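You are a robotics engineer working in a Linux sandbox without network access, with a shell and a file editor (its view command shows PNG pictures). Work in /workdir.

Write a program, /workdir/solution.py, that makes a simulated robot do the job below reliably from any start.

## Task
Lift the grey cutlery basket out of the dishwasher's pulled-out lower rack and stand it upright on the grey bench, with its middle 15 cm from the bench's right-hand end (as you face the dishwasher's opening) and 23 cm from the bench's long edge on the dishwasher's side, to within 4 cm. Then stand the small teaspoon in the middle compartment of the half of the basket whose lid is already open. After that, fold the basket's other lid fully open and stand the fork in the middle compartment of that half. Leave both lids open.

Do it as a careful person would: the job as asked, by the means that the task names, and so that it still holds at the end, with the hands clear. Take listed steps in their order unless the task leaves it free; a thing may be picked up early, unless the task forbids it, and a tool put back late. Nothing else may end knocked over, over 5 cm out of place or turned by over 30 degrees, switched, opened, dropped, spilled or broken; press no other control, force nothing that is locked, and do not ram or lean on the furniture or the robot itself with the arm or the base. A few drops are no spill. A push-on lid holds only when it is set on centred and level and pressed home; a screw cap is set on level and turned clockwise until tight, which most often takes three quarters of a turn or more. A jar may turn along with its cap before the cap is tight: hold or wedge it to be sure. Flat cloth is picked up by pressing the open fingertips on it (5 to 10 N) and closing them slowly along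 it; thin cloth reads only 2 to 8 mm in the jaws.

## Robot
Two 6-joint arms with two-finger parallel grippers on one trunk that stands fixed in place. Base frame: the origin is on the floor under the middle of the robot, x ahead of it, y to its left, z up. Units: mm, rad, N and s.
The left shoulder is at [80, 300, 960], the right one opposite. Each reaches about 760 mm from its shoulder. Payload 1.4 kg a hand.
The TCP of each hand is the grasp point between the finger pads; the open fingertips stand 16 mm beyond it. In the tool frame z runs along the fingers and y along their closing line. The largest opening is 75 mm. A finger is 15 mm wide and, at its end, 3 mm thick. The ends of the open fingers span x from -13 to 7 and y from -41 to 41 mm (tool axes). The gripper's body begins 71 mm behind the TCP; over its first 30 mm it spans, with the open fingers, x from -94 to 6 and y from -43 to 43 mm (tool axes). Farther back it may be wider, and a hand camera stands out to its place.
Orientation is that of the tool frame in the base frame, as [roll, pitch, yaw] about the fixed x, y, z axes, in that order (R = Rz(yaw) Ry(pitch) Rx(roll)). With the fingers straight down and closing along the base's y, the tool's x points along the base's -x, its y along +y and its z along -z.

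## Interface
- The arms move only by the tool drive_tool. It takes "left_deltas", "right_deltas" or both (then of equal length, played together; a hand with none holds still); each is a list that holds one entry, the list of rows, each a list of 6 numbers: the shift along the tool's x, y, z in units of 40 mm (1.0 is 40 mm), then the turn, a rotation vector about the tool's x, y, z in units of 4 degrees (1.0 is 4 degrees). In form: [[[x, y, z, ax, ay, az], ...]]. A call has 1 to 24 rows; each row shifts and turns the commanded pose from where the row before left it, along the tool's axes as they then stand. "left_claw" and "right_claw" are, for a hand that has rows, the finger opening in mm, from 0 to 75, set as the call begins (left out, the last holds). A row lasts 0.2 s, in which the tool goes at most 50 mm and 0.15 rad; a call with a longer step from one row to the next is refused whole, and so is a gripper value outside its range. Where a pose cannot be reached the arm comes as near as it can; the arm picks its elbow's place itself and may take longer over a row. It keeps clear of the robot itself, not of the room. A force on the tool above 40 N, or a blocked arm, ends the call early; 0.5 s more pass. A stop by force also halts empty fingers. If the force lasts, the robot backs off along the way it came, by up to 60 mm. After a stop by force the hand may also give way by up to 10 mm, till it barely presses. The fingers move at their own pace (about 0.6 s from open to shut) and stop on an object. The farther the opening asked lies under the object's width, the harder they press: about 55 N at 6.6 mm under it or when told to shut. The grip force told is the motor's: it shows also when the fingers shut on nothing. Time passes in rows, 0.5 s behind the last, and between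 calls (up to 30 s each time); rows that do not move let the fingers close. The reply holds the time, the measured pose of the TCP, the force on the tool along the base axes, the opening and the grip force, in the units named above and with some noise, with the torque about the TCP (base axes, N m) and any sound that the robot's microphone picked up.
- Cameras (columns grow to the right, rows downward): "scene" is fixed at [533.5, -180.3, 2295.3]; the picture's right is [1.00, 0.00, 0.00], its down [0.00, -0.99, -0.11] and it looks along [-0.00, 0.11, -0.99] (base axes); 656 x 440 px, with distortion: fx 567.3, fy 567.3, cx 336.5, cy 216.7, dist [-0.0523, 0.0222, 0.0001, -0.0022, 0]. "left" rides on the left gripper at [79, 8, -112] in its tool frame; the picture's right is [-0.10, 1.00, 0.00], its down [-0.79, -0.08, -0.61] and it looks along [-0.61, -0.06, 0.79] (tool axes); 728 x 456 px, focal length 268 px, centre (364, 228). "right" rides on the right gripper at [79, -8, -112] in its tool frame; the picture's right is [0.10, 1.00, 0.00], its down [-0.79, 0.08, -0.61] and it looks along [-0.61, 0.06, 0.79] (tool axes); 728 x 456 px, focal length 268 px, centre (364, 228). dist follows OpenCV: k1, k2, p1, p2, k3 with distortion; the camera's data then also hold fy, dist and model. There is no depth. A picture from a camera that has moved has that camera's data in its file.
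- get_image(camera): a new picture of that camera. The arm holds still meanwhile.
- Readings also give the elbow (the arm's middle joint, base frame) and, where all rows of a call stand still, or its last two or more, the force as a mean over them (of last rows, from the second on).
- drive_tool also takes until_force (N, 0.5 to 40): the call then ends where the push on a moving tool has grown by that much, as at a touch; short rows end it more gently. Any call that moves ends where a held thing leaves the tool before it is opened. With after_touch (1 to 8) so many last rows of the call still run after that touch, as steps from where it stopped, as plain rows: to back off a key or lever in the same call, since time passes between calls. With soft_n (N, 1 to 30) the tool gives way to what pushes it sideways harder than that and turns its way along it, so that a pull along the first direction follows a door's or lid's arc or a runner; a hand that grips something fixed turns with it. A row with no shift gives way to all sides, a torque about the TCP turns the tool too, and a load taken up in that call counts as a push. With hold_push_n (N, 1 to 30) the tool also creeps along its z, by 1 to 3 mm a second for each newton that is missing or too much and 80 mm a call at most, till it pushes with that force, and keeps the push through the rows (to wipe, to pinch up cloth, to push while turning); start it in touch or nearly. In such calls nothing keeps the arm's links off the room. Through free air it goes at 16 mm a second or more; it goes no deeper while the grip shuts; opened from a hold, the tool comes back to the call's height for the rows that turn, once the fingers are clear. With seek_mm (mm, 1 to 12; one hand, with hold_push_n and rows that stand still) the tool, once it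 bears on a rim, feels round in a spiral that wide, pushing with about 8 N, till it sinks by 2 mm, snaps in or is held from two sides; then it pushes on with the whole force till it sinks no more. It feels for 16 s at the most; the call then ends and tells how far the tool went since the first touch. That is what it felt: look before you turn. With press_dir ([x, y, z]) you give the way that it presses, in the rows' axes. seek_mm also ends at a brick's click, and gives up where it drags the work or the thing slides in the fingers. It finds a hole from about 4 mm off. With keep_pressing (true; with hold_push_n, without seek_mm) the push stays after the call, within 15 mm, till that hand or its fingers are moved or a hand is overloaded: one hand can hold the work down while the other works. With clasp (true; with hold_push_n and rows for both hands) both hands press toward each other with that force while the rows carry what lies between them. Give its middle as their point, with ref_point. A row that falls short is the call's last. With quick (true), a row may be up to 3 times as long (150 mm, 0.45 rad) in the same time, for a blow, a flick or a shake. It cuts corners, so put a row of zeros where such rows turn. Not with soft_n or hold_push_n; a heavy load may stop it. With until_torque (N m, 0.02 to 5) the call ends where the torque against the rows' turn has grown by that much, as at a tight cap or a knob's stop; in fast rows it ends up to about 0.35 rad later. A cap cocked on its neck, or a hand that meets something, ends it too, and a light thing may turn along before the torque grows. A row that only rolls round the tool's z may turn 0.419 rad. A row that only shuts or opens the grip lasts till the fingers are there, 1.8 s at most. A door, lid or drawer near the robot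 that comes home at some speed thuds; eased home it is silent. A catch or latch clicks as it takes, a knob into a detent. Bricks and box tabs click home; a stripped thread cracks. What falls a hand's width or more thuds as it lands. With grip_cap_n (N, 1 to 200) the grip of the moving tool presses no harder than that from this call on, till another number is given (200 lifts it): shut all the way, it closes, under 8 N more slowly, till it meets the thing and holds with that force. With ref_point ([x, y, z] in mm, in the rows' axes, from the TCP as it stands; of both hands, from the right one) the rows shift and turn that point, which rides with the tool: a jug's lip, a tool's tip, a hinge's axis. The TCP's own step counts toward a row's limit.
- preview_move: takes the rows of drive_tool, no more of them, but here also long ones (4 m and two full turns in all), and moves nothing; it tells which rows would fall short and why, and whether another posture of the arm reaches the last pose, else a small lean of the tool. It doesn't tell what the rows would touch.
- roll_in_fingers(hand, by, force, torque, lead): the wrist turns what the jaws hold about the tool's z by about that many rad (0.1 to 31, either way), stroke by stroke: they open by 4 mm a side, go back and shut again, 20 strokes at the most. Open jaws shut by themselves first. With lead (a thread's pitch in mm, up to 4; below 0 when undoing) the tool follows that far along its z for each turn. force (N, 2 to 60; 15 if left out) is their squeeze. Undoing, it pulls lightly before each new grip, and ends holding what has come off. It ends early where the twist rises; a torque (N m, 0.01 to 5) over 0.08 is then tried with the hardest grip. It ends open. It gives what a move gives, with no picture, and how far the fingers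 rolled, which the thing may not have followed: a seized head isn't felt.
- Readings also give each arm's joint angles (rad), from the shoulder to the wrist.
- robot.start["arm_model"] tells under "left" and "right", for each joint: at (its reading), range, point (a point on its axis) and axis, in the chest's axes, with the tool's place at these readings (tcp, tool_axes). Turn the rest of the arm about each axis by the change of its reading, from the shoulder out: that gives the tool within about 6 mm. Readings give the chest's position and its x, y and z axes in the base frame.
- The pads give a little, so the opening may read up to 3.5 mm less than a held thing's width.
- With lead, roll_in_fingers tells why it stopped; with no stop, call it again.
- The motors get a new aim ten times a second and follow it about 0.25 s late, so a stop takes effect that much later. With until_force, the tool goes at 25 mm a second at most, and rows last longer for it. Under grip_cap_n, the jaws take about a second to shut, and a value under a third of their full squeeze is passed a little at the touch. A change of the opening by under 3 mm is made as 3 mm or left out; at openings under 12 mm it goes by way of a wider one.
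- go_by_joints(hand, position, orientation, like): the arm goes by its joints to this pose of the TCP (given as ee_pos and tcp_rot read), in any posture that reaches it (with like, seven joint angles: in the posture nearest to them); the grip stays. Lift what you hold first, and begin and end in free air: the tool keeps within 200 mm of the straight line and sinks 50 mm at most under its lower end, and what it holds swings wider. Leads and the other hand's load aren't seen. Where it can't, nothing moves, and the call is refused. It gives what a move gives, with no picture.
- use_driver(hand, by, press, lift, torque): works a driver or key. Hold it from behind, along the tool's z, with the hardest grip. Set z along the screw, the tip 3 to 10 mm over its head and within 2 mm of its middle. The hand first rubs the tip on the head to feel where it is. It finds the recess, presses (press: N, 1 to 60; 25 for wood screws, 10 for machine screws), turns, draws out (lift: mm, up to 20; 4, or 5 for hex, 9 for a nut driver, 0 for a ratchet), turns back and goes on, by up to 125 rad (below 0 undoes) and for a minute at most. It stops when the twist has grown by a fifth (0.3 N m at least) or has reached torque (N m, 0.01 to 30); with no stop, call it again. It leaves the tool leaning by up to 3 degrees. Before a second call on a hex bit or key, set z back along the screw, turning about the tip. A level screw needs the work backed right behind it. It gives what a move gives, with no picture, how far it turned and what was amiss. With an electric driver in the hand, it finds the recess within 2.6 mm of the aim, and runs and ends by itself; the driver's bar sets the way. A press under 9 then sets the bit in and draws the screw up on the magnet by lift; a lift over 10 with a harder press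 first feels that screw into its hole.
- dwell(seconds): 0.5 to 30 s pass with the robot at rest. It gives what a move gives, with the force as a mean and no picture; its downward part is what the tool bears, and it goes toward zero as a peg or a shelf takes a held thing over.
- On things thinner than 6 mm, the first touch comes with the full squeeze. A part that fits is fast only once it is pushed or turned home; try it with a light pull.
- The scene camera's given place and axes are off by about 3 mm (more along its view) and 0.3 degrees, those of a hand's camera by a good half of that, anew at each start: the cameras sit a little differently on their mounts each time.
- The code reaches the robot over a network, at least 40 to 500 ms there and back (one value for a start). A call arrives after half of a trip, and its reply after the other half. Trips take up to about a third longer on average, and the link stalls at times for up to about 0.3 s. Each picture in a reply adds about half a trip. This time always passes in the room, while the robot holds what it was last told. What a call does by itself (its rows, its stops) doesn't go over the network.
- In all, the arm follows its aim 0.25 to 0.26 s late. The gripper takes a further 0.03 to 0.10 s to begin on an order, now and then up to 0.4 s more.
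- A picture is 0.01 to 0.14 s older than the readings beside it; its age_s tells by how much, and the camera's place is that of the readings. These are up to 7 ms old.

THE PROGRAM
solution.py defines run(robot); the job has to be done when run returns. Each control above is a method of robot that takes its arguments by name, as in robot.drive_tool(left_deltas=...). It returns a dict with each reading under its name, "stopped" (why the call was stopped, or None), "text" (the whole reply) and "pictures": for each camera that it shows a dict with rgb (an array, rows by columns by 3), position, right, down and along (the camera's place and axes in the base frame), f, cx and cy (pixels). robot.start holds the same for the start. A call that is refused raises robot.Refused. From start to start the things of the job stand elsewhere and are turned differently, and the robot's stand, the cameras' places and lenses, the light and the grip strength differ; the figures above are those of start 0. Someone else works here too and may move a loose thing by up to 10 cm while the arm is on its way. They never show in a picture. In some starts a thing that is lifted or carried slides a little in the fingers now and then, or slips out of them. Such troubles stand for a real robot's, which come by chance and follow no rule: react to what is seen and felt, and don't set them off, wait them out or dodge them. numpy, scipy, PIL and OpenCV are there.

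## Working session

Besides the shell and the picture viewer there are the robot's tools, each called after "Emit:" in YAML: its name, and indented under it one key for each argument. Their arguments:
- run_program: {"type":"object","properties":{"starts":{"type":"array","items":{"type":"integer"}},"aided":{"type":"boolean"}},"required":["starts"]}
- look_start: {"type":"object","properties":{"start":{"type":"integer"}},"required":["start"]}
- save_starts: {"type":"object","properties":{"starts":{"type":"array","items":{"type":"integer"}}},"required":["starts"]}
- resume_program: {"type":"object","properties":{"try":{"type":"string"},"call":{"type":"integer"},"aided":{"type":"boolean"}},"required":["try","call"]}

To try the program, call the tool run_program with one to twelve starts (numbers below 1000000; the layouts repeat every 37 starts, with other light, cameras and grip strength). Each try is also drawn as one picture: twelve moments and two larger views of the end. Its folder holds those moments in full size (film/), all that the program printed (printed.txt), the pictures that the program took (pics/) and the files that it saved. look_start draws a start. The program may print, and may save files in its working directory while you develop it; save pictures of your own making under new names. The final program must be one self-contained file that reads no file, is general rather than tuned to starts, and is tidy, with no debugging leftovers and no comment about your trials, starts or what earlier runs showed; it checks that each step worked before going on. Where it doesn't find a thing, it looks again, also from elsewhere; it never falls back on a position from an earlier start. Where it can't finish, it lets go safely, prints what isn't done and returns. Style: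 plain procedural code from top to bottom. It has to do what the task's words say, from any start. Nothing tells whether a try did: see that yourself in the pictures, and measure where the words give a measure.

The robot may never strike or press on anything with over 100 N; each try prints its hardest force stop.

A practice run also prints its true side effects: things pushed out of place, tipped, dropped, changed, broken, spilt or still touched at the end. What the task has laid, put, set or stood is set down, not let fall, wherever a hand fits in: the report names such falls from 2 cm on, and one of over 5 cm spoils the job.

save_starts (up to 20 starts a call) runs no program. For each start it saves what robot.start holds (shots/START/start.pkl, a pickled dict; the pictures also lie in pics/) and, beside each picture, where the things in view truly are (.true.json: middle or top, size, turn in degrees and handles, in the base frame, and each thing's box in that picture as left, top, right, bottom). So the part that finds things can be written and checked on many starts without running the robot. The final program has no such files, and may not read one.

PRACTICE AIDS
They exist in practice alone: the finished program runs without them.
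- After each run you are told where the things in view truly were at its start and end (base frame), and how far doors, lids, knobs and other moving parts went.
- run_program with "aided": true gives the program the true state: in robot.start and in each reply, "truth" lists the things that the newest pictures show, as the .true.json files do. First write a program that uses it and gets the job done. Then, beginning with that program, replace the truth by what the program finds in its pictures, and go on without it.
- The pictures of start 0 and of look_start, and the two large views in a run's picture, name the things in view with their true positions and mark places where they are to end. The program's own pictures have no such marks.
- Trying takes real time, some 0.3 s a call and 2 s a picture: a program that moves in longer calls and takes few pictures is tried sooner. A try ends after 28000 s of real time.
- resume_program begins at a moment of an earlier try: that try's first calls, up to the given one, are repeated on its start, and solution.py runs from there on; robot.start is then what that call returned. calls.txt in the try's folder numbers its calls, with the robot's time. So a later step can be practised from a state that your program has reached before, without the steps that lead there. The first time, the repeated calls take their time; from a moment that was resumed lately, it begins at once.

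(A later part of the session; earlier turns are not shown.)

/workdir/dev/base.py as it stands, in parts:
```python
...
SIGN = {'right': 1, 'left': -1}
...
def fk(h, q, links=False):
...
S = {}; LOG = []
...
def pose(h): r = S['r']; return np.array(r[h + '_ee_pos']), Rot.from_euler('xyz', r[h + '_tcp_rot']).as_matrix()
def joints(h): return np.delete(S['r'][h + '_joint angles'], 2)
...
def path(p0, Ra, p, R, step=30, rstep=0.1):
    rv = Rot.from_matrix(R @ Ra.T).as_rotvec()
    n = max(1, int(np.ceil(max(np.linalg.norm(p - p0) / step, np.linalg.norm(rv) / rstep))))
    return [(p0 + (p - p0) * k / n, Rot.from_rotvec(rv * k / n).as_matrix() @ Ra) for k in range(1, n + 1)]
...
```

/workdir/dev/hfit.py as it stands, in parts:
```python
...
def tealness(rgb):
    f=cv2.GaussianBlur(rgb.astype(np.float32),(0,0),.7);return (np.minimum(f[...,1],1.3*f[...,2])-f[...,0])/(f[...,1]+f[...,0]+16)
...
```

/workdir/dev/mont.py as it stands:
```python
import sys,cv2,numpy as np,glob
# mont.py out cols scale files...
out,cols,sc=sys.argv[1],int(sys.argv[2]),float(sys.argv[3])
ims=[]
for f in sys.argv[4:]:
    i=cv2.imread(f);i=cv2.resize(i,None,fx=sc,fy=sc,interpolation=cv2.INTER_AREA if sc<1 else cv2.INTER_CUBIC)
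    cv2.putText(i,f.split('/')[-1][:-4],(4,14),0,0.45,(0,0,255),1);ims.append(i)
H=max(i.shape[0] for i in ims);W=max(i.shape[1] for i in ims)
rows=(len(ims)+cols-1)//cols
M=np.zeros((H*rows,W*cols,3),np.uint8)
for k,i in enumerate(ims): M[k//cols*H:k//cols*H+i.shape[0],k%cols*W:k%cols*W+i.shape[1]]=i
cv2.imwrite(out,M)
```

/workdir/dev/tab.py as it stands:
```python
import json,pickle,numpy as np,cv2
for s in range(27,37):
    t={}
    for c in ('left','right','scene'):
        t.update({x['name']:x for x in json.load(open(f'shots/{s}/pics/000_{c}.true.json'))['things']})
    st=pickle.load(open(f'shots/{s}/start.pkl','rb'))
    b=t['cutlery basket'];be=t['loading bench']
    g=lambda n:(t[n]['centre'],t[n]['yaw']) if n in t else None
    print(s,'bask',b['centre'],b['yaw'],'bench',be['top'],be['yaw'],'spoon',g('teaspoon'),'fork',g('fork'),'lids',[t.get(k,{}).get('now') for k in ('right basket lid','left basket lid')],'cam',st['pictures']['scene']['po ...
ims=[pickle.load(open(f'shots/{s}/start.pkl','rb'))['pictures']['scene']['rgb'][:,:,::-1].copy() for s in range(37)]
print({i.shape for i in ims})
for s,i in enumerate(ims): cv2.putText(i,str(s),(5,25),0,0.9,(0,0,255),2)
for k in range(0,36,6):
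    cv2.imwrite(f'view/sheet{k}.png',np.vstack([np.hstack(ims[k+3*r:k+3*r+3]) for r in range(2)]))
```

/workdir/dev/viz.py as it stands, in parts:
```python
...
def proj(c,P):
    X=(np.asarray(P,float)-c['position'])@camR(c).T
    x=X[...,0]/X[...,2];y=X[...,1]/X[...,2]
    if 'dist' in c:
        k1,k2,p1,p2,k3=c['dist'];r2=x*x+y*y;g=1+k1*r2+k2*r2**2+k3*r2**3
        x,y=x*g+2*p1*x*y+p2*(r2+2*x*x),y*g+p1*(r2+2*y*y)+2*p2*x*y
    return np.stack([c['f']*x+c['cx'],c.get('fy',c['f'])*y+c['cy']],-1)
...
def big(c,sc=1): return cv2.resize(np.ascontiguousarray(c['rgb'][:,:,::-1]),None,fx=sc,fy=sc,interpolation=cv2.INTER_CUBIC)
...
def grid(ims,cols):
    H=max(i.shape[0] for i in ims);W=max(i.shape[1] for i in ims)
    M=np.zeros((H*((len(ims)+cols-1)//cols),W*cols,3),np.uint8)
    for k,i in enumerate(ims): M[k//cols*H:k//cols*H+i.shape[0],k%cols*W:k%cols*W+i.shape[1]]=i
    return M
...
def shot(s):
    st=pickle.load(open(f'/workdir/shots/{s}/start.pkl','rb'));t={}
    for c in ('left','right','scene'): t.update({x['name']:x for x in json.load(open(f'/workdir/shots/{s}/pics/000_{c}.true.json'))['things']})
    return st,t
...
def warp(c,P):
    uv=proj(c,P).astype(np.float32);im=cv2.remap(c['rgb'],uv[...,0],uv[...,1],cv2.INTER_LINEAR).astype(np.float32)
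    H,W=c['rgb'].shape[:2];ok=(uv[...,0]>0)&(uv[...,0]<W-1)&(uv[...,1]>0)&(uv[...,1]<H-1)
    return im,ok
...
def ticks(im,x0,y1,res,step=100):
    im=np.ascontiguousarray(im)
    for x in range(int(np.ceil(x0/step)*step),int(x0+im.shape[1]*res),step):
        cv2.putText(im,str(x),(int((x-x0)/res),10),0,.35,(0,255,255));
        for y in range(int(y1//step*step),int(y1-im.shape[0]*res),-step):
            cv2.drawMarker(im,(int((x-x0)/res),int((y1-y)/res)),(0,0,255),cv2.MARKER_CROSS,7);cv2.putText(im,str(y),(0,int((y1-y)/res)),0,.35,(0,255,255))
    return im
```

View /workdir/start0/pics/000_scene.png

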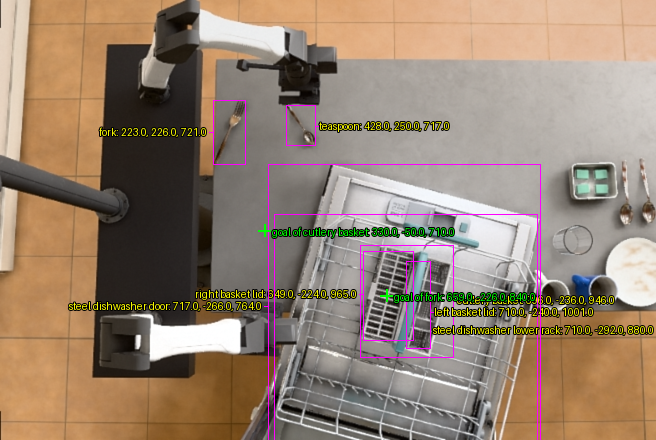

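```bash
cd /workdir; ls runs/007_start0 runs/007_start0/pics | head -100; cat runs/007_start0/printed.txt | head -40; python3 dev/tab.py 2>/dev/null | head -60; cat shots/0/pics/000_scene.true.json | head -c 3500
```

```text
runs/007_start0:
calls.txt
film
film.png
log.pkl
pics
printed.txt
solution.py

runs/007_start0/pics:
000_left.json
000_left.png
000_right.json
000_right.png
000_scene.json
000_scene.png
030_right.json
030_right.png
034_right.json
034_right.png
039_right.json
039_right.png
043_right.json
043_right.png
044_scene.json
044_scene.png
048_left.json
048_left.png
050_left.json
050_left.png
053_left.json
053_left.png
057_left.json
057_left.png
059_left.json
059_left.png
063_left.json
063_left.png
065_left.json
065_left.png
067_left.json
067_left.png
070_left.json
070_left.png
074_left.json
074_left.png
078_left.json
078_left.png
080_left.json
080_left.png
082_left.json
082_left.png
085_left.json
085_left.png
089_left.json
089_left.png
091_left.json
091_left.png
095_left.json
095_left.png
097_left.json
097_left.png
100_left.json
100_left.png
103_left.json
103_left.png
106_left.json
106_left.png
108_left.json
108_left.png
113_left.json
113_left.png
114_scene.json
114_scene.png
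116_left.json
116_left.png
117_right.json
117_right.png
119_left.json
119_left.png
120_scene.json
120_scene.png
down r t 37.2 p [314.1 -44.5 928.7] err [-0.9  0.5 11.7] [ 1.4 -4.   0.9] bias [ 0.1 -0.1 -0.  -2.2 -0.9  0.3] F [-1.2, -0.6, 3.5] open 13.3 
open r t 38.4 p [313.5 -44.4 927.6] err [-1.5  0.6 10.6] [ 1.2 -3.5  1. ] bias [ 0.1 -0.1 -0.  -2.2 -0.9  0.3] F [-1.0, 0.4, 2.5] open 50.2 
free r t 39.8 p [312.  -44.8 930.8] err [-1.5 -0.4  2.8] [ 1.2 -1.   0.8] bias [ 0.1 -0.1 -0.  -2.2 -0.9  0.3] F [0.1, -0.1, -4.3] open 50.2 
back r t 41.2 p [302.1 -98.2 945.2] err [0.6 2.9 1.7] [ 1.  -1.   0.6] bias [ 0.1 -0.1 -0.  -2.2 -0.9  0.3] F [-0.2, 1.6, -2.7] open 50.2 
 l t 199.9 p [ 341.5  103.  1124.9] err [ 0.3  0.5 -1.8] [-0.   0.8 -0.2] bias [0. 0. 0. 0. 0. 0.] F [2.2, -0.7, 0.9] open 74.9 
27 bask [746.0, -236.0, 946.0] 165.0 bench [1050.0, 85.0, 710.0] -180.0 spoon ([587.0, 198.0, 717.0], -49.0) fork ([366.0, 210.0, 721.0], 9.0) lids [-0.0, None] cam [ 381.3  -60.1 1920.5] 502 [397.2, 300.2, 885.0] [307.4, -301.6, 884.3]
28 bask [696.0, -286.0, 946.0] 165.0 bench [1000.0, 35.0, 710.0] -180.0 spoon ([430.0, 254.0, 717.0], 95.0) fork ([281.0, 247.0, 721.0], 43.0) lids [-0.0, 86.0] cam [ 167.  -213.2 1902.4] 540 [397.7, 302.9, 884.9] [304.3, -298.2, 884.3]
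29 bask [696.0, -236.0, 946.0] 165.0 bench [1000.0, 85.0, 710.0] -180.0 spoon ([296.0, 141.0, 717.0], 147.0) fork ([354.0, 324.0, 721.0], -179.0) lids [-0.0, 86.0] cam [ 176.6  -57.6 2260.9] 555 [393.7, 300.9, 890.1] [306.9, -300.2, 884.5]
30 bask [696.0, -236.0, 946.0] 165.0 bench [1000.0, 85.0, 710.0] -180.0 spoon ([515.0, 154.0, 717.0], 17.0) fork ([371.0, 304.0, 721.0], -16.0) lids [-0.0, 86.0] cam [ 321.4  -93.5 1937.7] 567 [399.8, 299.0, 885.7] [306.0, -298.4, 884.3]
31 bask [696.0, -236.0, 946.0] 165.0 bench [1000.0, 85.0, 710.0] -180.0 spoon ([529.0, 275.0, 717.0], -152.0) fork ([263.0, 296.0, 721.0], 17.0) lids [-0.0, 86.0] cam [ 600.1  -52.2 1983.5] 565 [396.6, 300.5, 888.9] [305.8, -299.8, 884.6]
32 bask [696.0, -286.0, 946.0] 165.0 bench [1000.0, 35.0, 710.0] -180.0 spoon ([470.0, 103.0, 717.0], -15.0) fork ([436.0, 266.0, 721.0], -42.0) lids [-0.0, 86.0] cam [ 538.7 -252.4 2255.9] 567 [396.7, 299.3, 884.9] [303.1, -299.8, 884.2]
33 bask [696.0, -236.0, 946.0] 165.0 bench [1000.0, 85.0, 710.0] -180.0 spoon ([379.0, 327.0, 717.0], -96.0) fork ([250.0, 313.0, 721.0], 90.0) lids [-0.0, 86.0] cam [ 125.1 -201.9 2253.3] 567 [397.7, 302.7, 884.8] [308.3, -301.2, 884.5]
34 bask [696.0, -236.0, 946.0] 165.0 bench [1000.0, 85.0, 710.0] -180.0 spoon ([333.0, 172.0, 717.0], 9.0) fork ([348.0, 281.0, 721.0], 150.0) lids [-0.0, 86.0] cam [ 172.3 -175.2 2229.9] 567 [399.3, 300.6, 885.7] [308.3, -300.0, 885.1]
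35 bask [696.0, -236.0, 946.0] 165.0 bench [1000.0, 85.0, 710.0] -180.0 spoon ([483.0, 217.0, 717.0], 71.0) fork ([242.0, 243.0, 721.0], 87.0) lids [-0.0, 86.0] cam [ 303.1  -83.9 1937.4] 567 [397.7, 297.3, 884.6] [306.2, -300.1, 884.5]
36 bask [696.0, -236.0, 946.0] 165.0 bench [1000.0, 85.0, 710.0] -180.0 spoon ([441.0, 156.0, 717.0], -153.0) fork ([265.0, 232.0, 721.0], 148.0) lids [-0.0, 86.0] cam [ 580.7  -22.5 2311.5] 567 [398.0, 300.5, 884.5] [304.3, -300.1, 884.5]
{(440, 656, 3)}
{"time_s": 0.0, "things": [{"name": "cutlery basket", "centre": [696.0, -236.0, 946.0], "size": [164.0, 227.0, 219.0], "yaw": 165.0, "tilt": 0, "foot_top_z": [837.0, 1056.0], "handles": [[696.0, -236.0, 1049.0]], "box": [360, 245, 453, 357]}, {"name": "loading bench", "top": [1000.0, 85.0, 710.0], "size": [1620.0, 710.0], "yaw": -180.0}, {"name": "teaspoon", "centre": [428.0, 250.0, 717.0], "size": [140.0, 29.0, 14.0], "yaw": -57.0, "tilt": 0, "foot_top_z": [710.0, 724.0], "handles": [[417.0, 266.0, 717.0]], "box": [286, 105, 315, 145]}, {"name": "right basket lid", "centre": [649.0, -224.0, 965.0], "handles": [[612.0, -214.0, 965.0]], "moves": "turns", "axis": [0.26, 0.97, 0.0], "pivot": [685.0, -233.0, 965.0], "now": -0.0, "shut_open": [0.0, 86.0], "box": [363, 251, 413, 340]}, {"name": "fork", "centre": [223.0, 226.0, 721.0], "size": [195.0, 25.0, 22.0], "yaw": 66.0, "tilt": 0, "foot_top_z": [710.0, 732.0], "handles": [[212.0, 201.0, 717.0]], "box": [213, 100, 245, 164]}, {"name": "basket middle right well", "top": [659.0, -226.0, 840.0], "size": [72.0, 56.0], "yaw": 165.0}, {"name": "steel dishwasher lower rack", "centre": [710.0, -292.0, 880.0], "handles": [[766.0, -88.0, 1020.0]], "moves": "slides", "axis": [0.26, 0.97, 0.0], "now": 525.0, "shut_open": [0.0, 525.0], "box": [274, 214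, 537, 446]}, {"name": "left basket lid", "centre": [710.0, -240.0, 1001.0], "handles": [[713.0, -240.0, 1040.0]], "moves": "turns", "axis": [-0.26, -0.97, 0.0], "pivot": [708.0, -239.0, 965.0], "now": 86.0, "shut_open": [0.0, 86.0], "box": [406, 261, 430, 348]}, {"name": "steel dishwasher door", "centre": [717.0, -266.0, 764.0], "handles": [[776.0, -44.0, 742.0], [801.0, 47.0, 766.0]], "moves": "turns", "axis": [-0.97, 0.26, 0.0], "pivot": [640.0, -557.0, 785.0], "now": 90.0, "shut_open": [0.0, 90.0], "box": [268, 164, 540, 446]}]}
```

```bash
cd /workdir; python3 dev/mont.py view/a.png 2 1 runs/007_start0/pics/{030_right,043_right,048_left,057_left,070_left,082_left}.png; cat runs/007_start0/calls.txt | head -50
```

```text
1 1.5 s drive_tool
2 3.8 s drive_tool
3 7.6 s drive_tool
4 9.0 s drive_tool
5 10.0 s drive_tool
6 11.8 s drive_tool
7 12.7 s drive_tool
8 14.1 s drive_tool
9 15.5 s drive_tool
10 16.5 s drive_tool
11 17.5 s drive_tool
12 18.5 s drive_tool
13 21.2 s drive_tool
14 22.2 s drive_tool
15 24.2 s drive_tool
16 28.9 s drive_tool
17 29.9 s drive_tool
18 33.1 s drive_tool
19 34.1 s drive_tool
20 37.2 s drive_tool
21 38.4 s drive_tool
22 39.8 s drive_tool
23 41.2 s drive_tool
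24 41.5 s get_image
25 43.8 s drive_tool
26 44.7 s drive_tool
27 45.0 s get_image
28 50.5 s drive_tool
29 51.6 s drive_tool
30 52.6 s drive_tool
31 52.9 s get_image
32 55.8 s drive_tool
33 56.8 s drive_tool
34 57.0 s get_image
35 57.4 s get_image
36 59.0 s drive_tool
37 94.5 s drive_tool
38 94.8 s get_image
39 97.8 s drive_tool
40 98.1 s get_image
41 100.0 s drive_tool
42 100.2 s get_image
43 106.0 s drive_tool
44 108.0 s drive_tool
45 108.3 s get_image
46 110.5 s drive_tool
47 110.8 s get_image
48 116.5 s drive_tool
49 118.1 s drive_tool
50 118.4 s get_image
```

View /workdir/view/a.png

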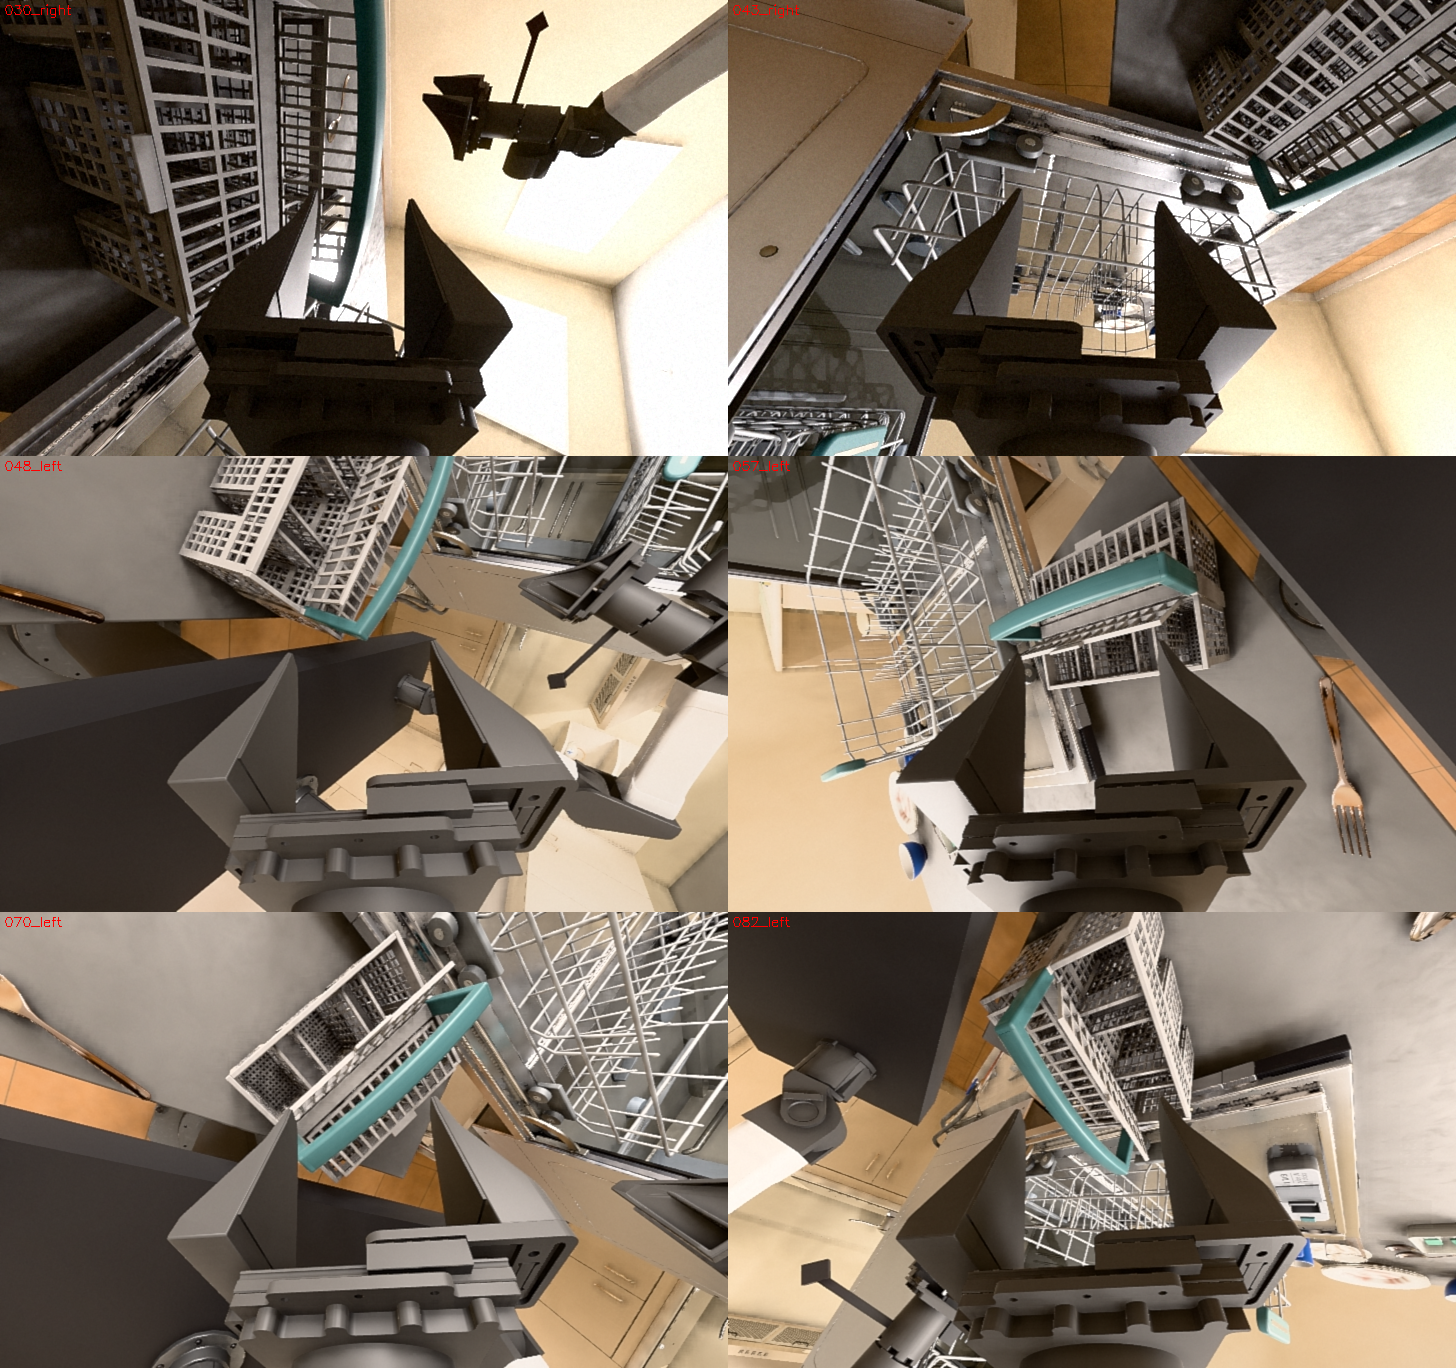

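View /workdir/runs/007_start0/film.png

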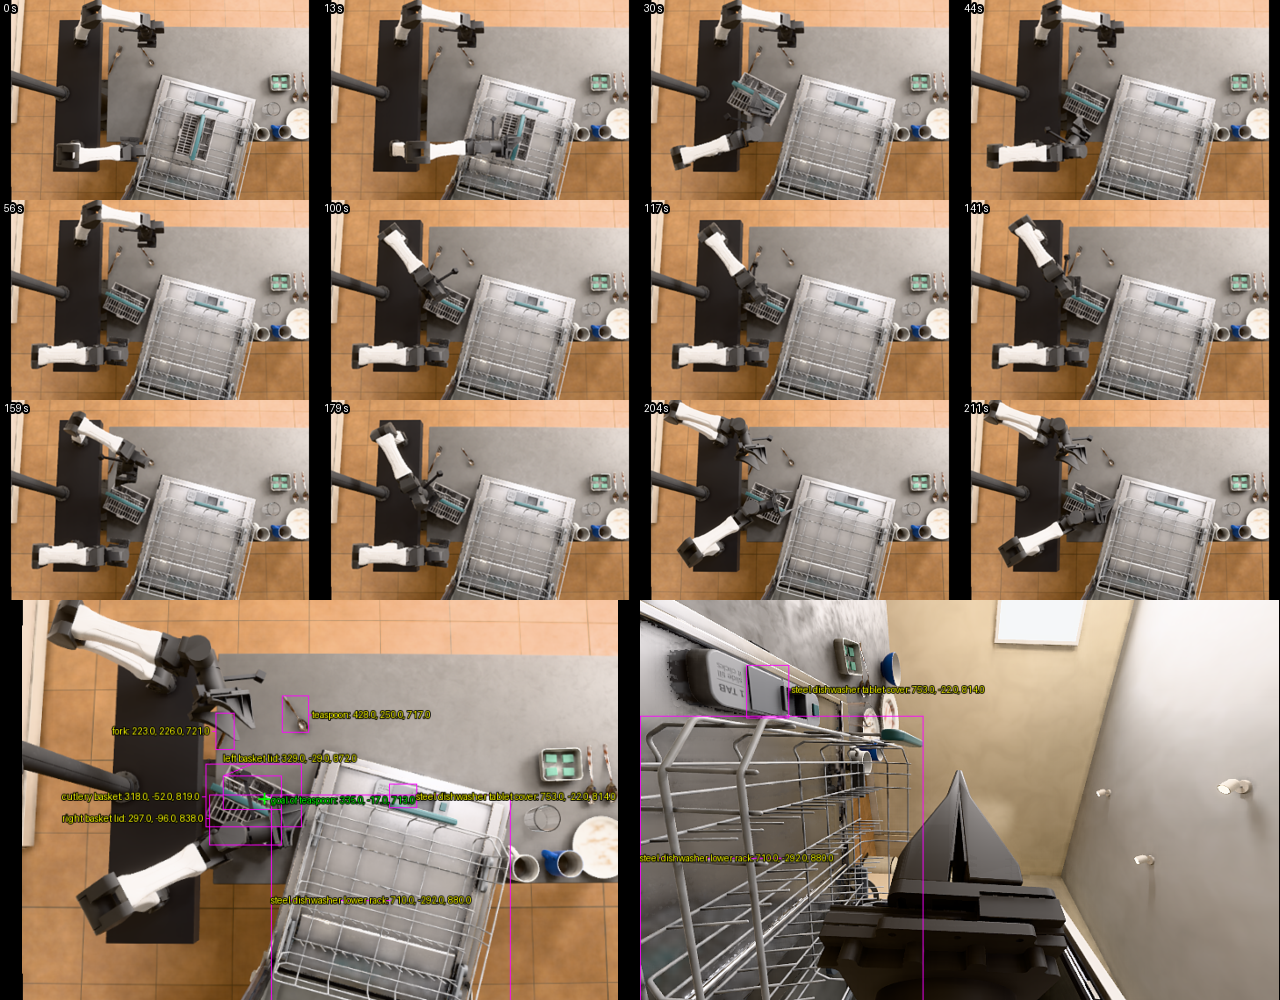

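```bash
cd /workdir; cat > dev/a4.py <<'E'
from vp import *
CAM,D,OFF=pickle.load(open('dev/cams007.pkl','rb'))
ims=[]
idx=[k for k,d in enumerate(D) if d[0]=='left'][-3:]
for k in idx:
    c=CAM[k];r=D[k][2];S['r']=r;p,R=fk('right',joints('right')+OFF['right'])
    print(k,p,R.T@(c['position']-p))
    e=R.T@(c['position']-p)
    if abs(e[1])>abs(e[0]):
        A,Bv=np.meshgrid(np.arange(-320,40,.4),np.arange(110,-130,-.4));P=np.stack([Bv,0*A,A],-1)
    else:
        A,Bv=np.meshgrid(np.arange(-320,40,.4),np.arange(110,-130,-.4));P=np.stack([0*A,Bv,A],-1)
    im,ok=warp(c,P@R.T+p);im=(255*(im/255)**.5).astype(np.uint8)[:,:,::-1]
    ims.append(ticks(im,-320,110,.4,20))
cv2.imwrite('view/a.png',grid(ims,2))
E
python3 dev/a4.py
```

```text
28 [ 470.4  -63.5 1119.3] [ 57.6 307.8 -33.8]
29 [ 470.4  -63.4 1118.5] [ 57.9 307.3 -35.7]
31 [ 475.3  -65.5 1121.5] [310.2 -60.8 -40.8]
```

View /workdir/view/a.png

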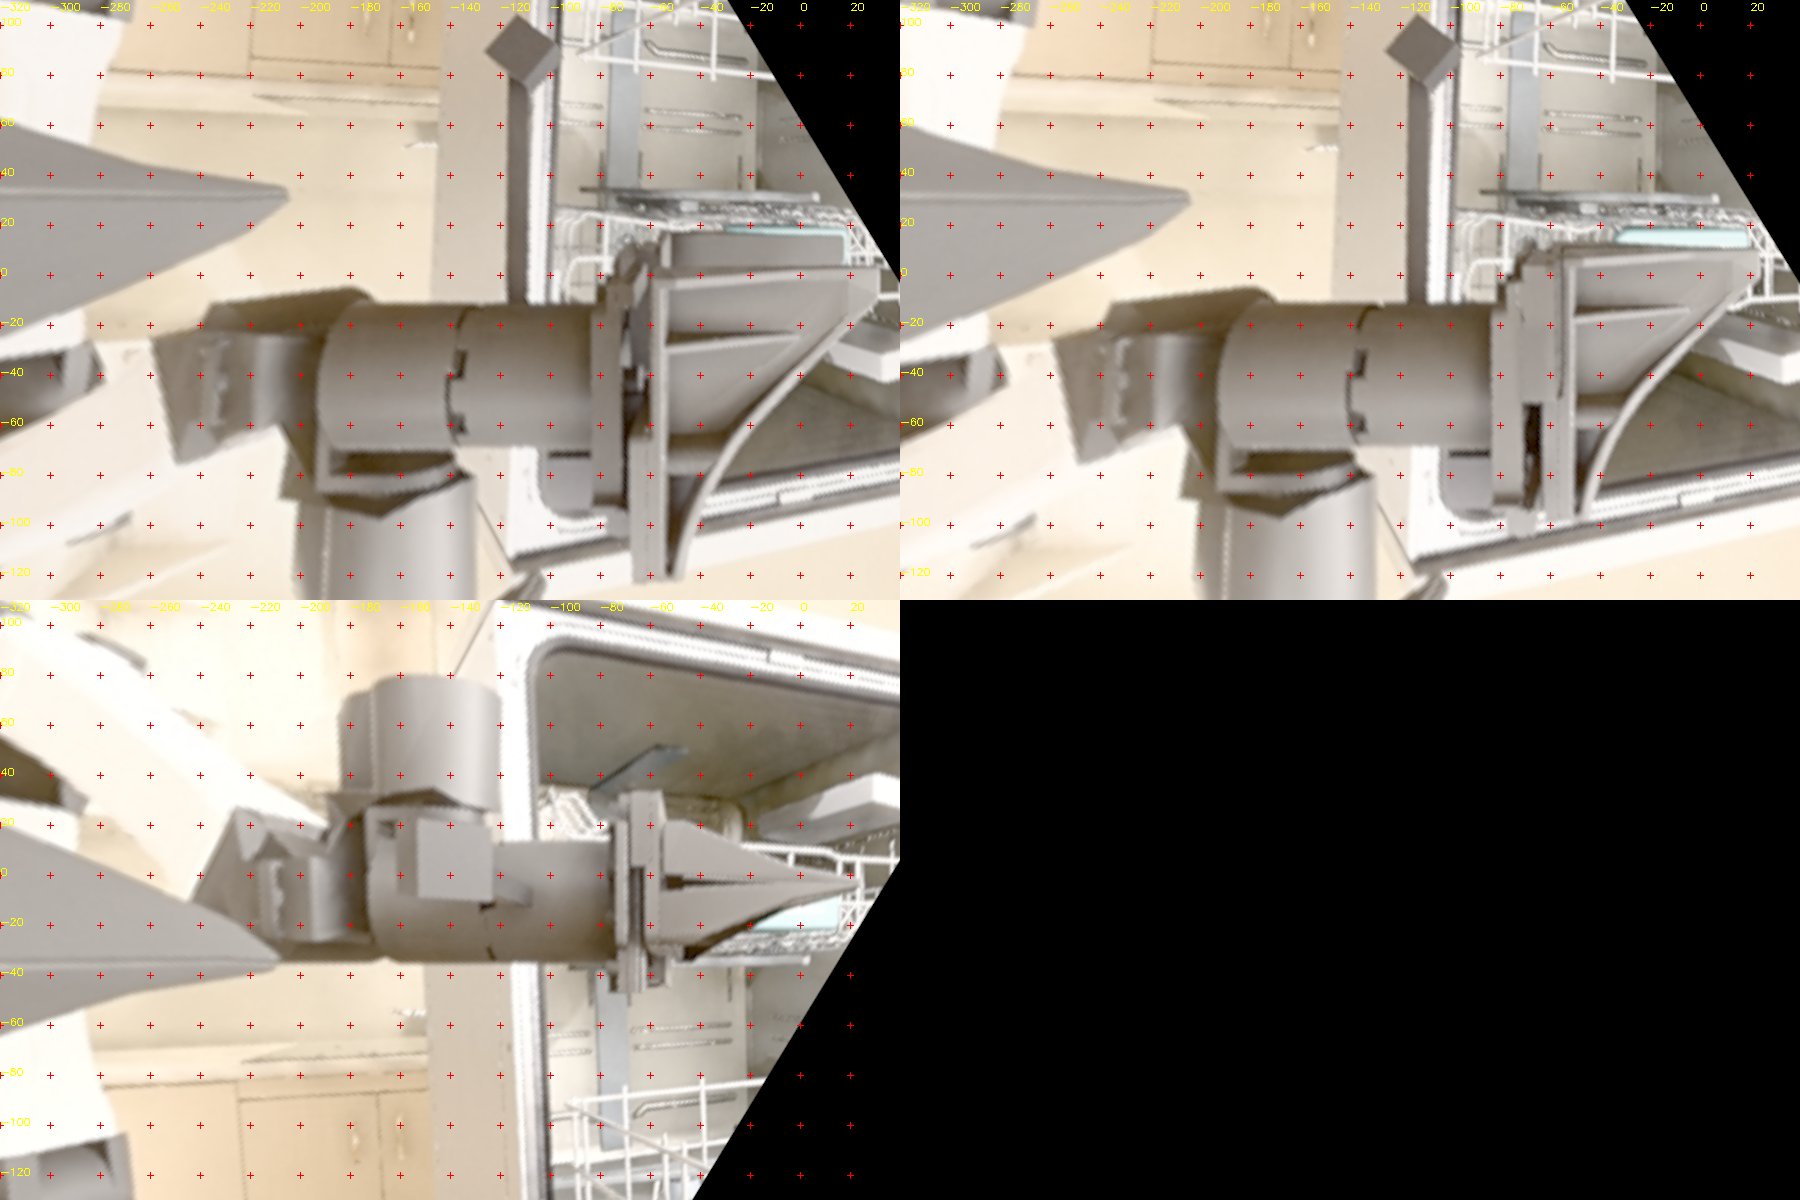

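```bash
cd /workdir; python3 dev/mont.py view/a.png 3 0.9 shots/{3,7,12,14,19,22,23,28,33}/pics/000_scene.png
```

```text
(no output)
```

View /workdir/view/a.png

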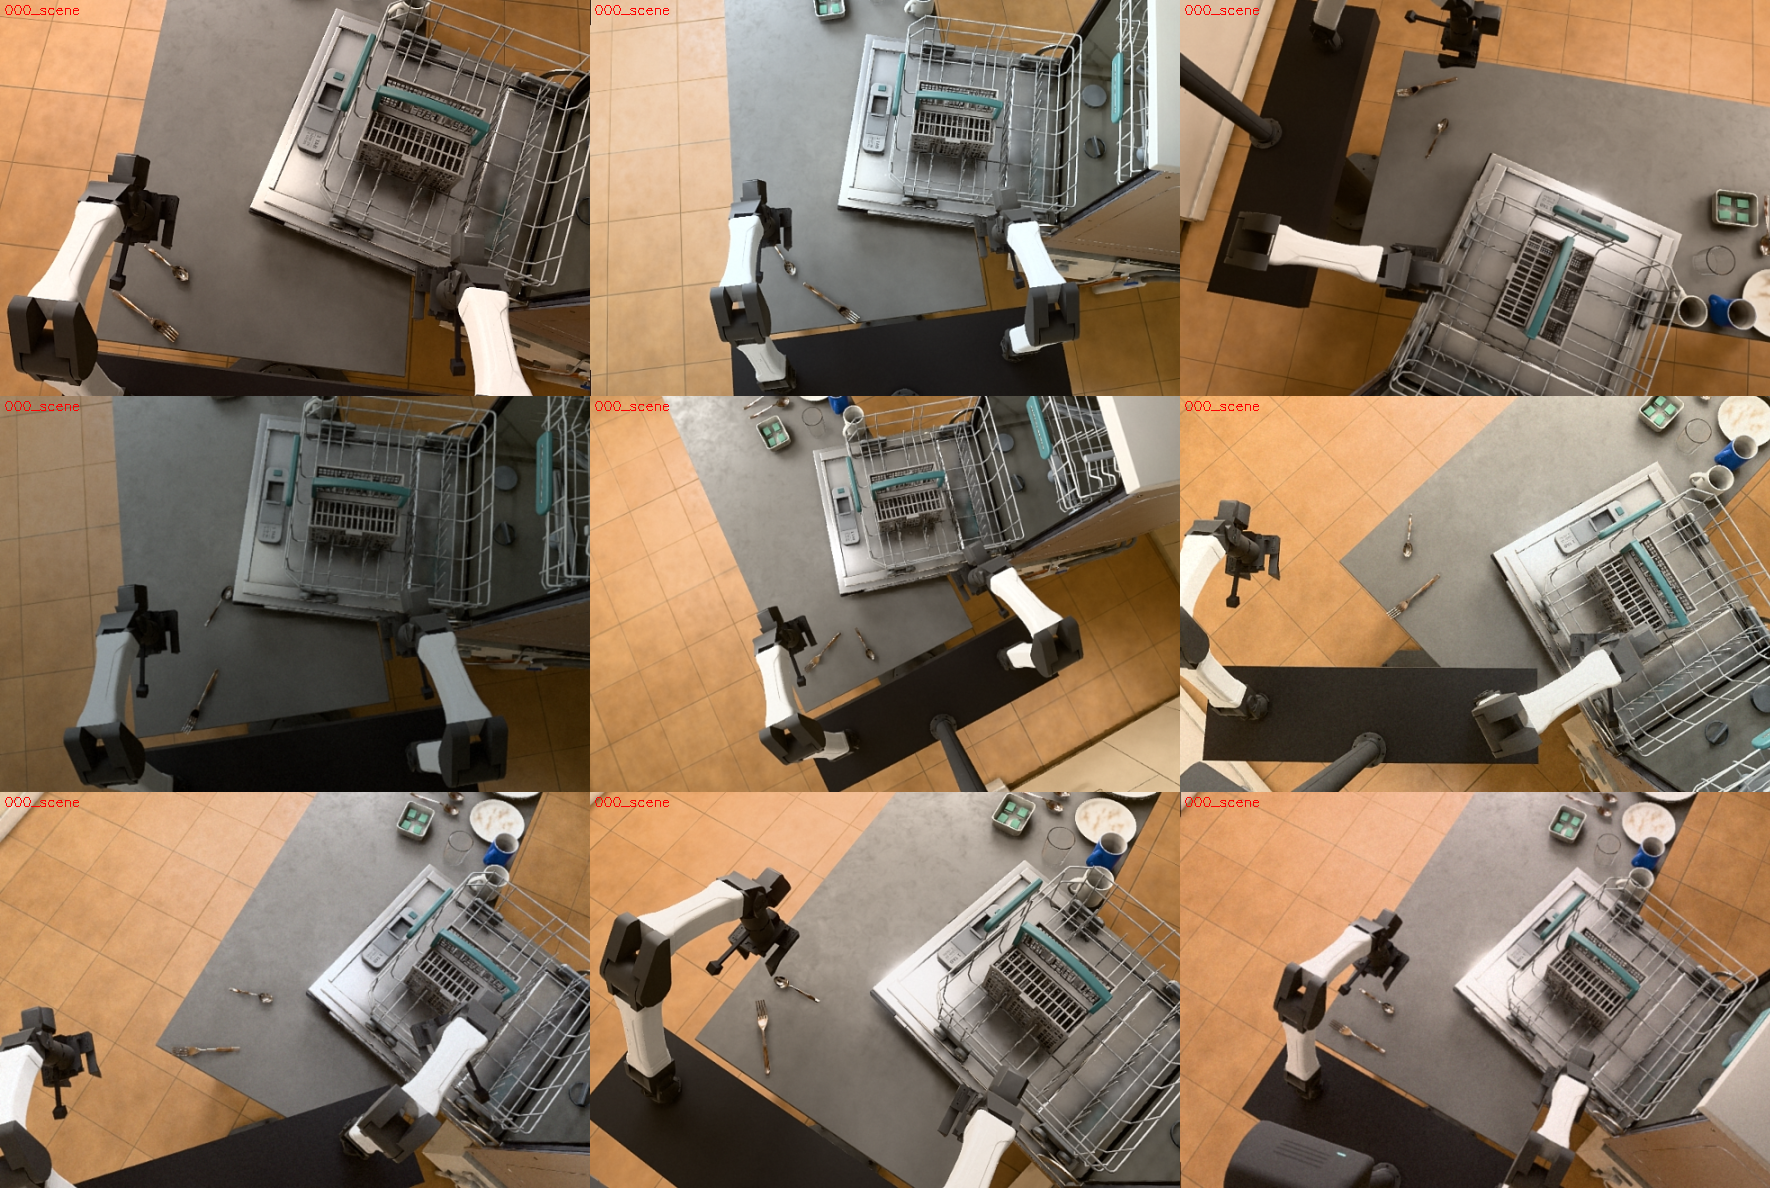

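```bash
cd /workdir; python3 - <<'E'
import sys; sys.path.insert(0,'dev')
from viz import *
for s in range(0,37,3):
    st,t=shot(s)
    o=[]
    for n in ('left','right','scene'):
        c=st['pictures'][n]; o.append((round(c['f'],1),round(c['cx'],1),round(c['cy'],1),c['rgb'].shape[:2],np.round(c.get('dist',[0]),3).tolist()[:2]))
    S['r']=st
    m=[]
    for h in SIGN:
        p,R=pose(h);c=st['pictures'][h];m.append(R.T@(c['position']-p));m.append(R.T@np.array(c['along'])*100)
    print(s,o,*m)
print(st['pictures']['scene'].keys(),st['pictures']['left'].keys(),st.keys())
E
```

```text
0 [(268.4, 364.0, 228.0, (456, 728), [0]), (268.4, 364.0, 228.0, (456, 728), [0]), (567.3, 336.5, 216.7, (440, 656), [-0.052, 0.022])] [  78.1   -7.7 -112.6] [-60.9   6.2  79.1] [  79.6    8.4 -111.2] [-61.   -5.9  79. ]
3 [(268.4, 364.0, 228.0, (456, 728), [0]), (268.4, 364.0, 228.0, (456, 728), [0]), (566.0, 336.5, 216.7, (440, 656), [-0.052, 0.022])] [  78.7   -7.8 -112.4] [-61.   6.  79.] [  79.4    7.7 -111.2] [-61.   -6.1  79. ]
6 [(268.4, 364.0, 228.0, (456, 728), [0]), (268.4, 364.0, 228.0, (456, 728), [0]), (554.8, 336.5, 216.7, (440, 656), [-0.052, 0.022])] [  79.6   -7.9 -112.5] [-60.9   5.8  79.1] [  78.3    7.  -110.9] [-60.8  -6.1  79.1]
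9 [(268.4, 364.0, 228.0, (456, 728), [0]), (268.4, 364.0, 228.0, (456, 728), [0]), (567.3, 336.5, 216.7, (440, 656), [-0.052, 0.022])] [  79.6   -7.9 -112.5] [-61.   6.  79.] [  78.6    7.1 -110.9] [-61.  -6.  79.]
12 [(268.4, 364.0, 228.0, (456, 728), [0]), (268.4, 364.0, 228.0, (456, 728), [0]), (469.4, 336.5, 216.7, (440, 656), [-0.052, 0.022])] [  78.8   -7.2 -112.4] [-61.2   6.   78.9] [  79.9    7.9 -111.1] [-61.1  -6.   78.9]
15 [(268.4, 364.0, 228.0, (456, 728), [0]), (268.4, 364.0, 228.0, (456, 728), [0]), (567.3, 336.5, 216.7, (440, 656), [-0.052, 0.022])] [  78.9   -7.5 -112.8] [-60.9   6.   79.1] [  79.7    7.3 -111.4] [-60.9  -6.1  79.1]
18 [(268.4, 364.0, 228.0, (456, 728), [0]), (268.4, 364.0, 228.0, (456, 728), [0]), (567.3, 336.5, 216.7, (440, 656), [-0.052, 0.022])] [  78.8   -8.5 -112.8] [-61.1   6.   79. ] [  78.8    8.7 -110.6] [-61.  -6.  79.]
21 [(268.4, 364.0, 228.0, (456, 728), [0]), (268.4, 364.0, 228.0, (456, 728), [0]), (439.9, 336.5, 216.7, (440, 656), [-0.052, 0.022])] [  78.8   -7.1 -112.6] [-60.8   5.9  79.2] [  79.8    7.4 -111.1] [-60.9  -5.9  79.1]
24 [(268.4, 364.0, 228.0, (456, 728), [0]), (268.4, 364.0, 228.0, (456, 728), [0]), (390.2, 336.5, 216.7, (440, 656), [-0.052, 0.022])] [  79.6   -7.9 -112.5] [-60.9   6.   79.1] [  78.5    6.7 -110.9] [-60.9  -5.9  79.1]
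27 [(268.4, 364.0, 228.0, (456, 728), [0]), (268.4, 364.0, 228.0, (456, 728), [0]), (501.7, 336.5, 216.7, (440, 656), [-0.052, 0.022])] [  78.5   -7.7 -112.6] [-60.9   5.9  79.1] [  79.5    8.4 -111.1] [-60.8  -6.   79.2]
30 [(268.4, 364.0, 228.0, (456, 728), [0]), (268.4, 364.0, 228.0, (456, 728), [0]), (567.3, 336.5, 216.7, (440, 656), [-0.052, 0.022])] [  79.6   -8.1 -112.8] [-60.9   6.   79.1] [  78.2    7.5 -111. ] [-60.9  -5.7  79.1]
33 [(268.4, 364.0, 228.0, (456, 728), [0]), (268.4, 364.0, 228.0, (456, 728), [0]), (567.3, 336.5, 216.7, (440, 656), [-0.052, 0.022])] [  78.4   -7.7 -112.4] [-60.9   6.   79.1] [  79.4    8.4 -110.7] [-61.  -6.  79.]
36 [(268.4, 364.0, 228.0, (456, 728), [0]), (268.4, 364.0, 228.0, (456, 728), [0]), (567.3, 336.5, 216.7, (440, 656), [-0.052, 0.022])] [  78.5   -8.3 -112.4] [-60.7   5.8  79.2] [  78.6    8.3 -111.2] [-60.8  -6.2  79.1]
dict_keys(['position', 'right', 'down', 'along', 'f', 'cx', 'cy', 'fy', 'dist', 'model', 'age_s', 'rgb']) dict_keys(['position', 'right', 'down', 'along', 'f', 'cx', 'cy', 'age_s', 'rgb']) dict_keys(['stopped', 'text', 't', 'left_ee_pos', 'left_tcp_rot', 'left_force', 'left_wrist_torque', 'left_opening', 'left_gripper_force', 'left_joint angles', 'left_elbow', 'right_ee_pos', 'right_tcp_rot', 'right_force', 'right_wrist_torque', 'right_opening', 'right_gripper_force', 'right_joint angles', 'right_elbow', 'chest position', 'chest axes', 'pictures', 'arm_model'])
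```

```bash
mkdir -p /workdir/parts; cd /workdir; cat > dev/t1.py <<'E'
from hfit import *
ims=[]
for s in range(37):
    st,t=shot(s);o=[]
    for n in ('scene','right'):
        c=st['pictures'][n];te=tealness(c['rgb'])
        m=(te>.09).astype(np.uint8);k,lab,stt,cen=cv2.connectedComponentsWithStats(m)
        b=t['cutlery basket'];uv=proj(c,b['handles'][0])
        big_=[i for i in range(1,k) if stt[i,4]>30]
        o.append((len(big_),np.percentile(te[m>0],[25,75]).round(2).tolist() if m.any() else None,np.percentile(te,[50,90]).round(2).tolist()))
        if s in (3,7,14,22,24,33):
            im=cv2.applyColorMap(np.uint8(np.clip(te/.3,0,1)*255),cv2.COLORMAP_JET);ims+= [big(c),im]
    print(s,o)
cv2.imwrite('view/a.png',cv2.resize(grid(ims,4),None,fx=.6,fy=.6,interpolation=cv2.INTER_AREA))
E
python3 dev/t1.py
```

```text
0 [(7, [0.12, 0.18], [-0.03, -0.01]), (0, [0.11, 0.18], [-0.03, -0.01])]
1 [(8, [0.13, 0.19], [-0.02, -0.0]), (0, None, [-0.04, -0.01])]
2 [(9, [0.13, 0.21], [-0.05, -0.02]), (0, None, [-0.03, -0.01])]
3 [(3, [0.13, 0.22], [-0.06, -0.03]), (0, None, [-0.06, -0.04])]
4 [(8, [0.11, 0.17], [-0.1, -0.03]), (0, None, [-0.05, -0.0])]
5 [(7, [0.13, 0.22], [-0.04, -0.02]), (0, None, [-0.05, -0.02])]
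6 [(4, [0.14, 0.23], [-0.03, -0.02]), (2, [0.1, 0.15], [0.02, 0.03])]
7 [(6, [0.13, 0.19], [-0.02, 0.02]), (0, None, [-0.04, -0.01])]
8 [(8, [0.12, 0.19], [-0.09, -0.03]), (0, None, [-0.07, -0.03])]
9 [(7, [0.12, 0.25], [-0.11, -0.05]), (0, None, [-0.07, -0.04])]
10 [(5, [0.13, 0.24], [0.0, 0.01]), (0, [0.1, 0.11], [-0.01, 0.0])]
11 [(7, [0.11, 0.19], [-0.05, -0.01]), (0, [0.14, 0.25], [-0.02, -0.01])]
12 [(8, [0.12, 0.24], [-0.08, -0.04]), (0, None, [-0.05, -0.03])]
13 [(9, [0.13, 0.21], [-0.05, -0.01]), (0, None, [-0.01, 0.0])]
14 [(4, [0.14, 0.21], [-0.01, 0.02]), (0, None, [-0.03, -0.0])]
15 [(8, [0.11, 0.18], [-0.04, -0.01]), (0, None, [-0.01, 0.0])]
16 [(7, [0.13, 0.24], [-0.02, 0.0]), (0, None, [-0.06, -0.03])]
17 [(8, [0.12, 0.21], [-0.1, -0.03]), (0, None, [-0.07, -0.03])]
18 [(4, [0.13, 0.24], [-0.01, 0.0]), (0, [0.13, 0.24], [-0.03, -0.02])]
19 [(8, [0.13, 0.2], [-0.11, -0.01]), (0, None, [-0.05, -0.0])]
20 [(7, [0.12, 0.22], [-0.07, -0.02]), (0, None, [-0.06, -0.04])]
21 [(8, [0.12, 0.17], [-0.03, -0.01]), (0, [0.13, 0.15], [-0.04, -0.02])]
22 [(9, [0.12, 0.2], [-0.04, -0.0]), (4, [0.15, 0.21], [-0.04, -0.01])]
23 [(8, [0.13, 0.21], [-0.06, -0.0]), (4, [0.16, 0.23], [-0.04, -0.0])]
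24 [(6, [0.13, 0.2], [-0.1, -0.02]), (0, [0.13, 0.14], [-0.03, -0.01])]
25 [(8, [0.11, 0.18], [-0.07, -0.03]), (0, None, [-0.04, -0.02])]
26 [(8, [0.11, 0.21], [-0.1, -0.05]), (0, None, [-0.07, -0.04])]
27 [(4, [0.13, 0.2], [-0.03, -0.01]), (1, [0.16, 0.26], [-0.05, -0.01])]
28 [(7, [0.12, 0.21], [-0.04, -0.02]), (0, [0.09, 0.09], [-0.05, -0.03])]
29 [(3, [0.12, 0.17], [-0.05, -0.01]), (0, None, [-0.03, -0.01])]
30 [(3, [0.12, 0.17], [-0.04, -0.02]), (0, None, [-0.06, -0.03])]
31 [(3, [0.13, 0.19], [-0.05, -0.02]), (0, [0.09, 0.09], [-0.06, -0.02])]
32 [(7, [0.11, 0.18], [-0.05, -0.02]), (0, [0.14, 0.25], [-0.05, -0.03])]
33 [(8, [0.1, 0.18], [-0.08, -0.04]), (0, None, [-0.04, -0.02])]
34 [(8, [0.12, 0.19], [-0.05, -0.01]), (0, None, [-0.04, -0.02])]
35 [(4, [0.13, 0.2], [-0.02, -0.0]), (0, None, [-0.06, -0.02])]
36 [(4, [0.12, 0.18], [-0.05, -0.02]), (0, None, [-0.07, -0.04])]
```

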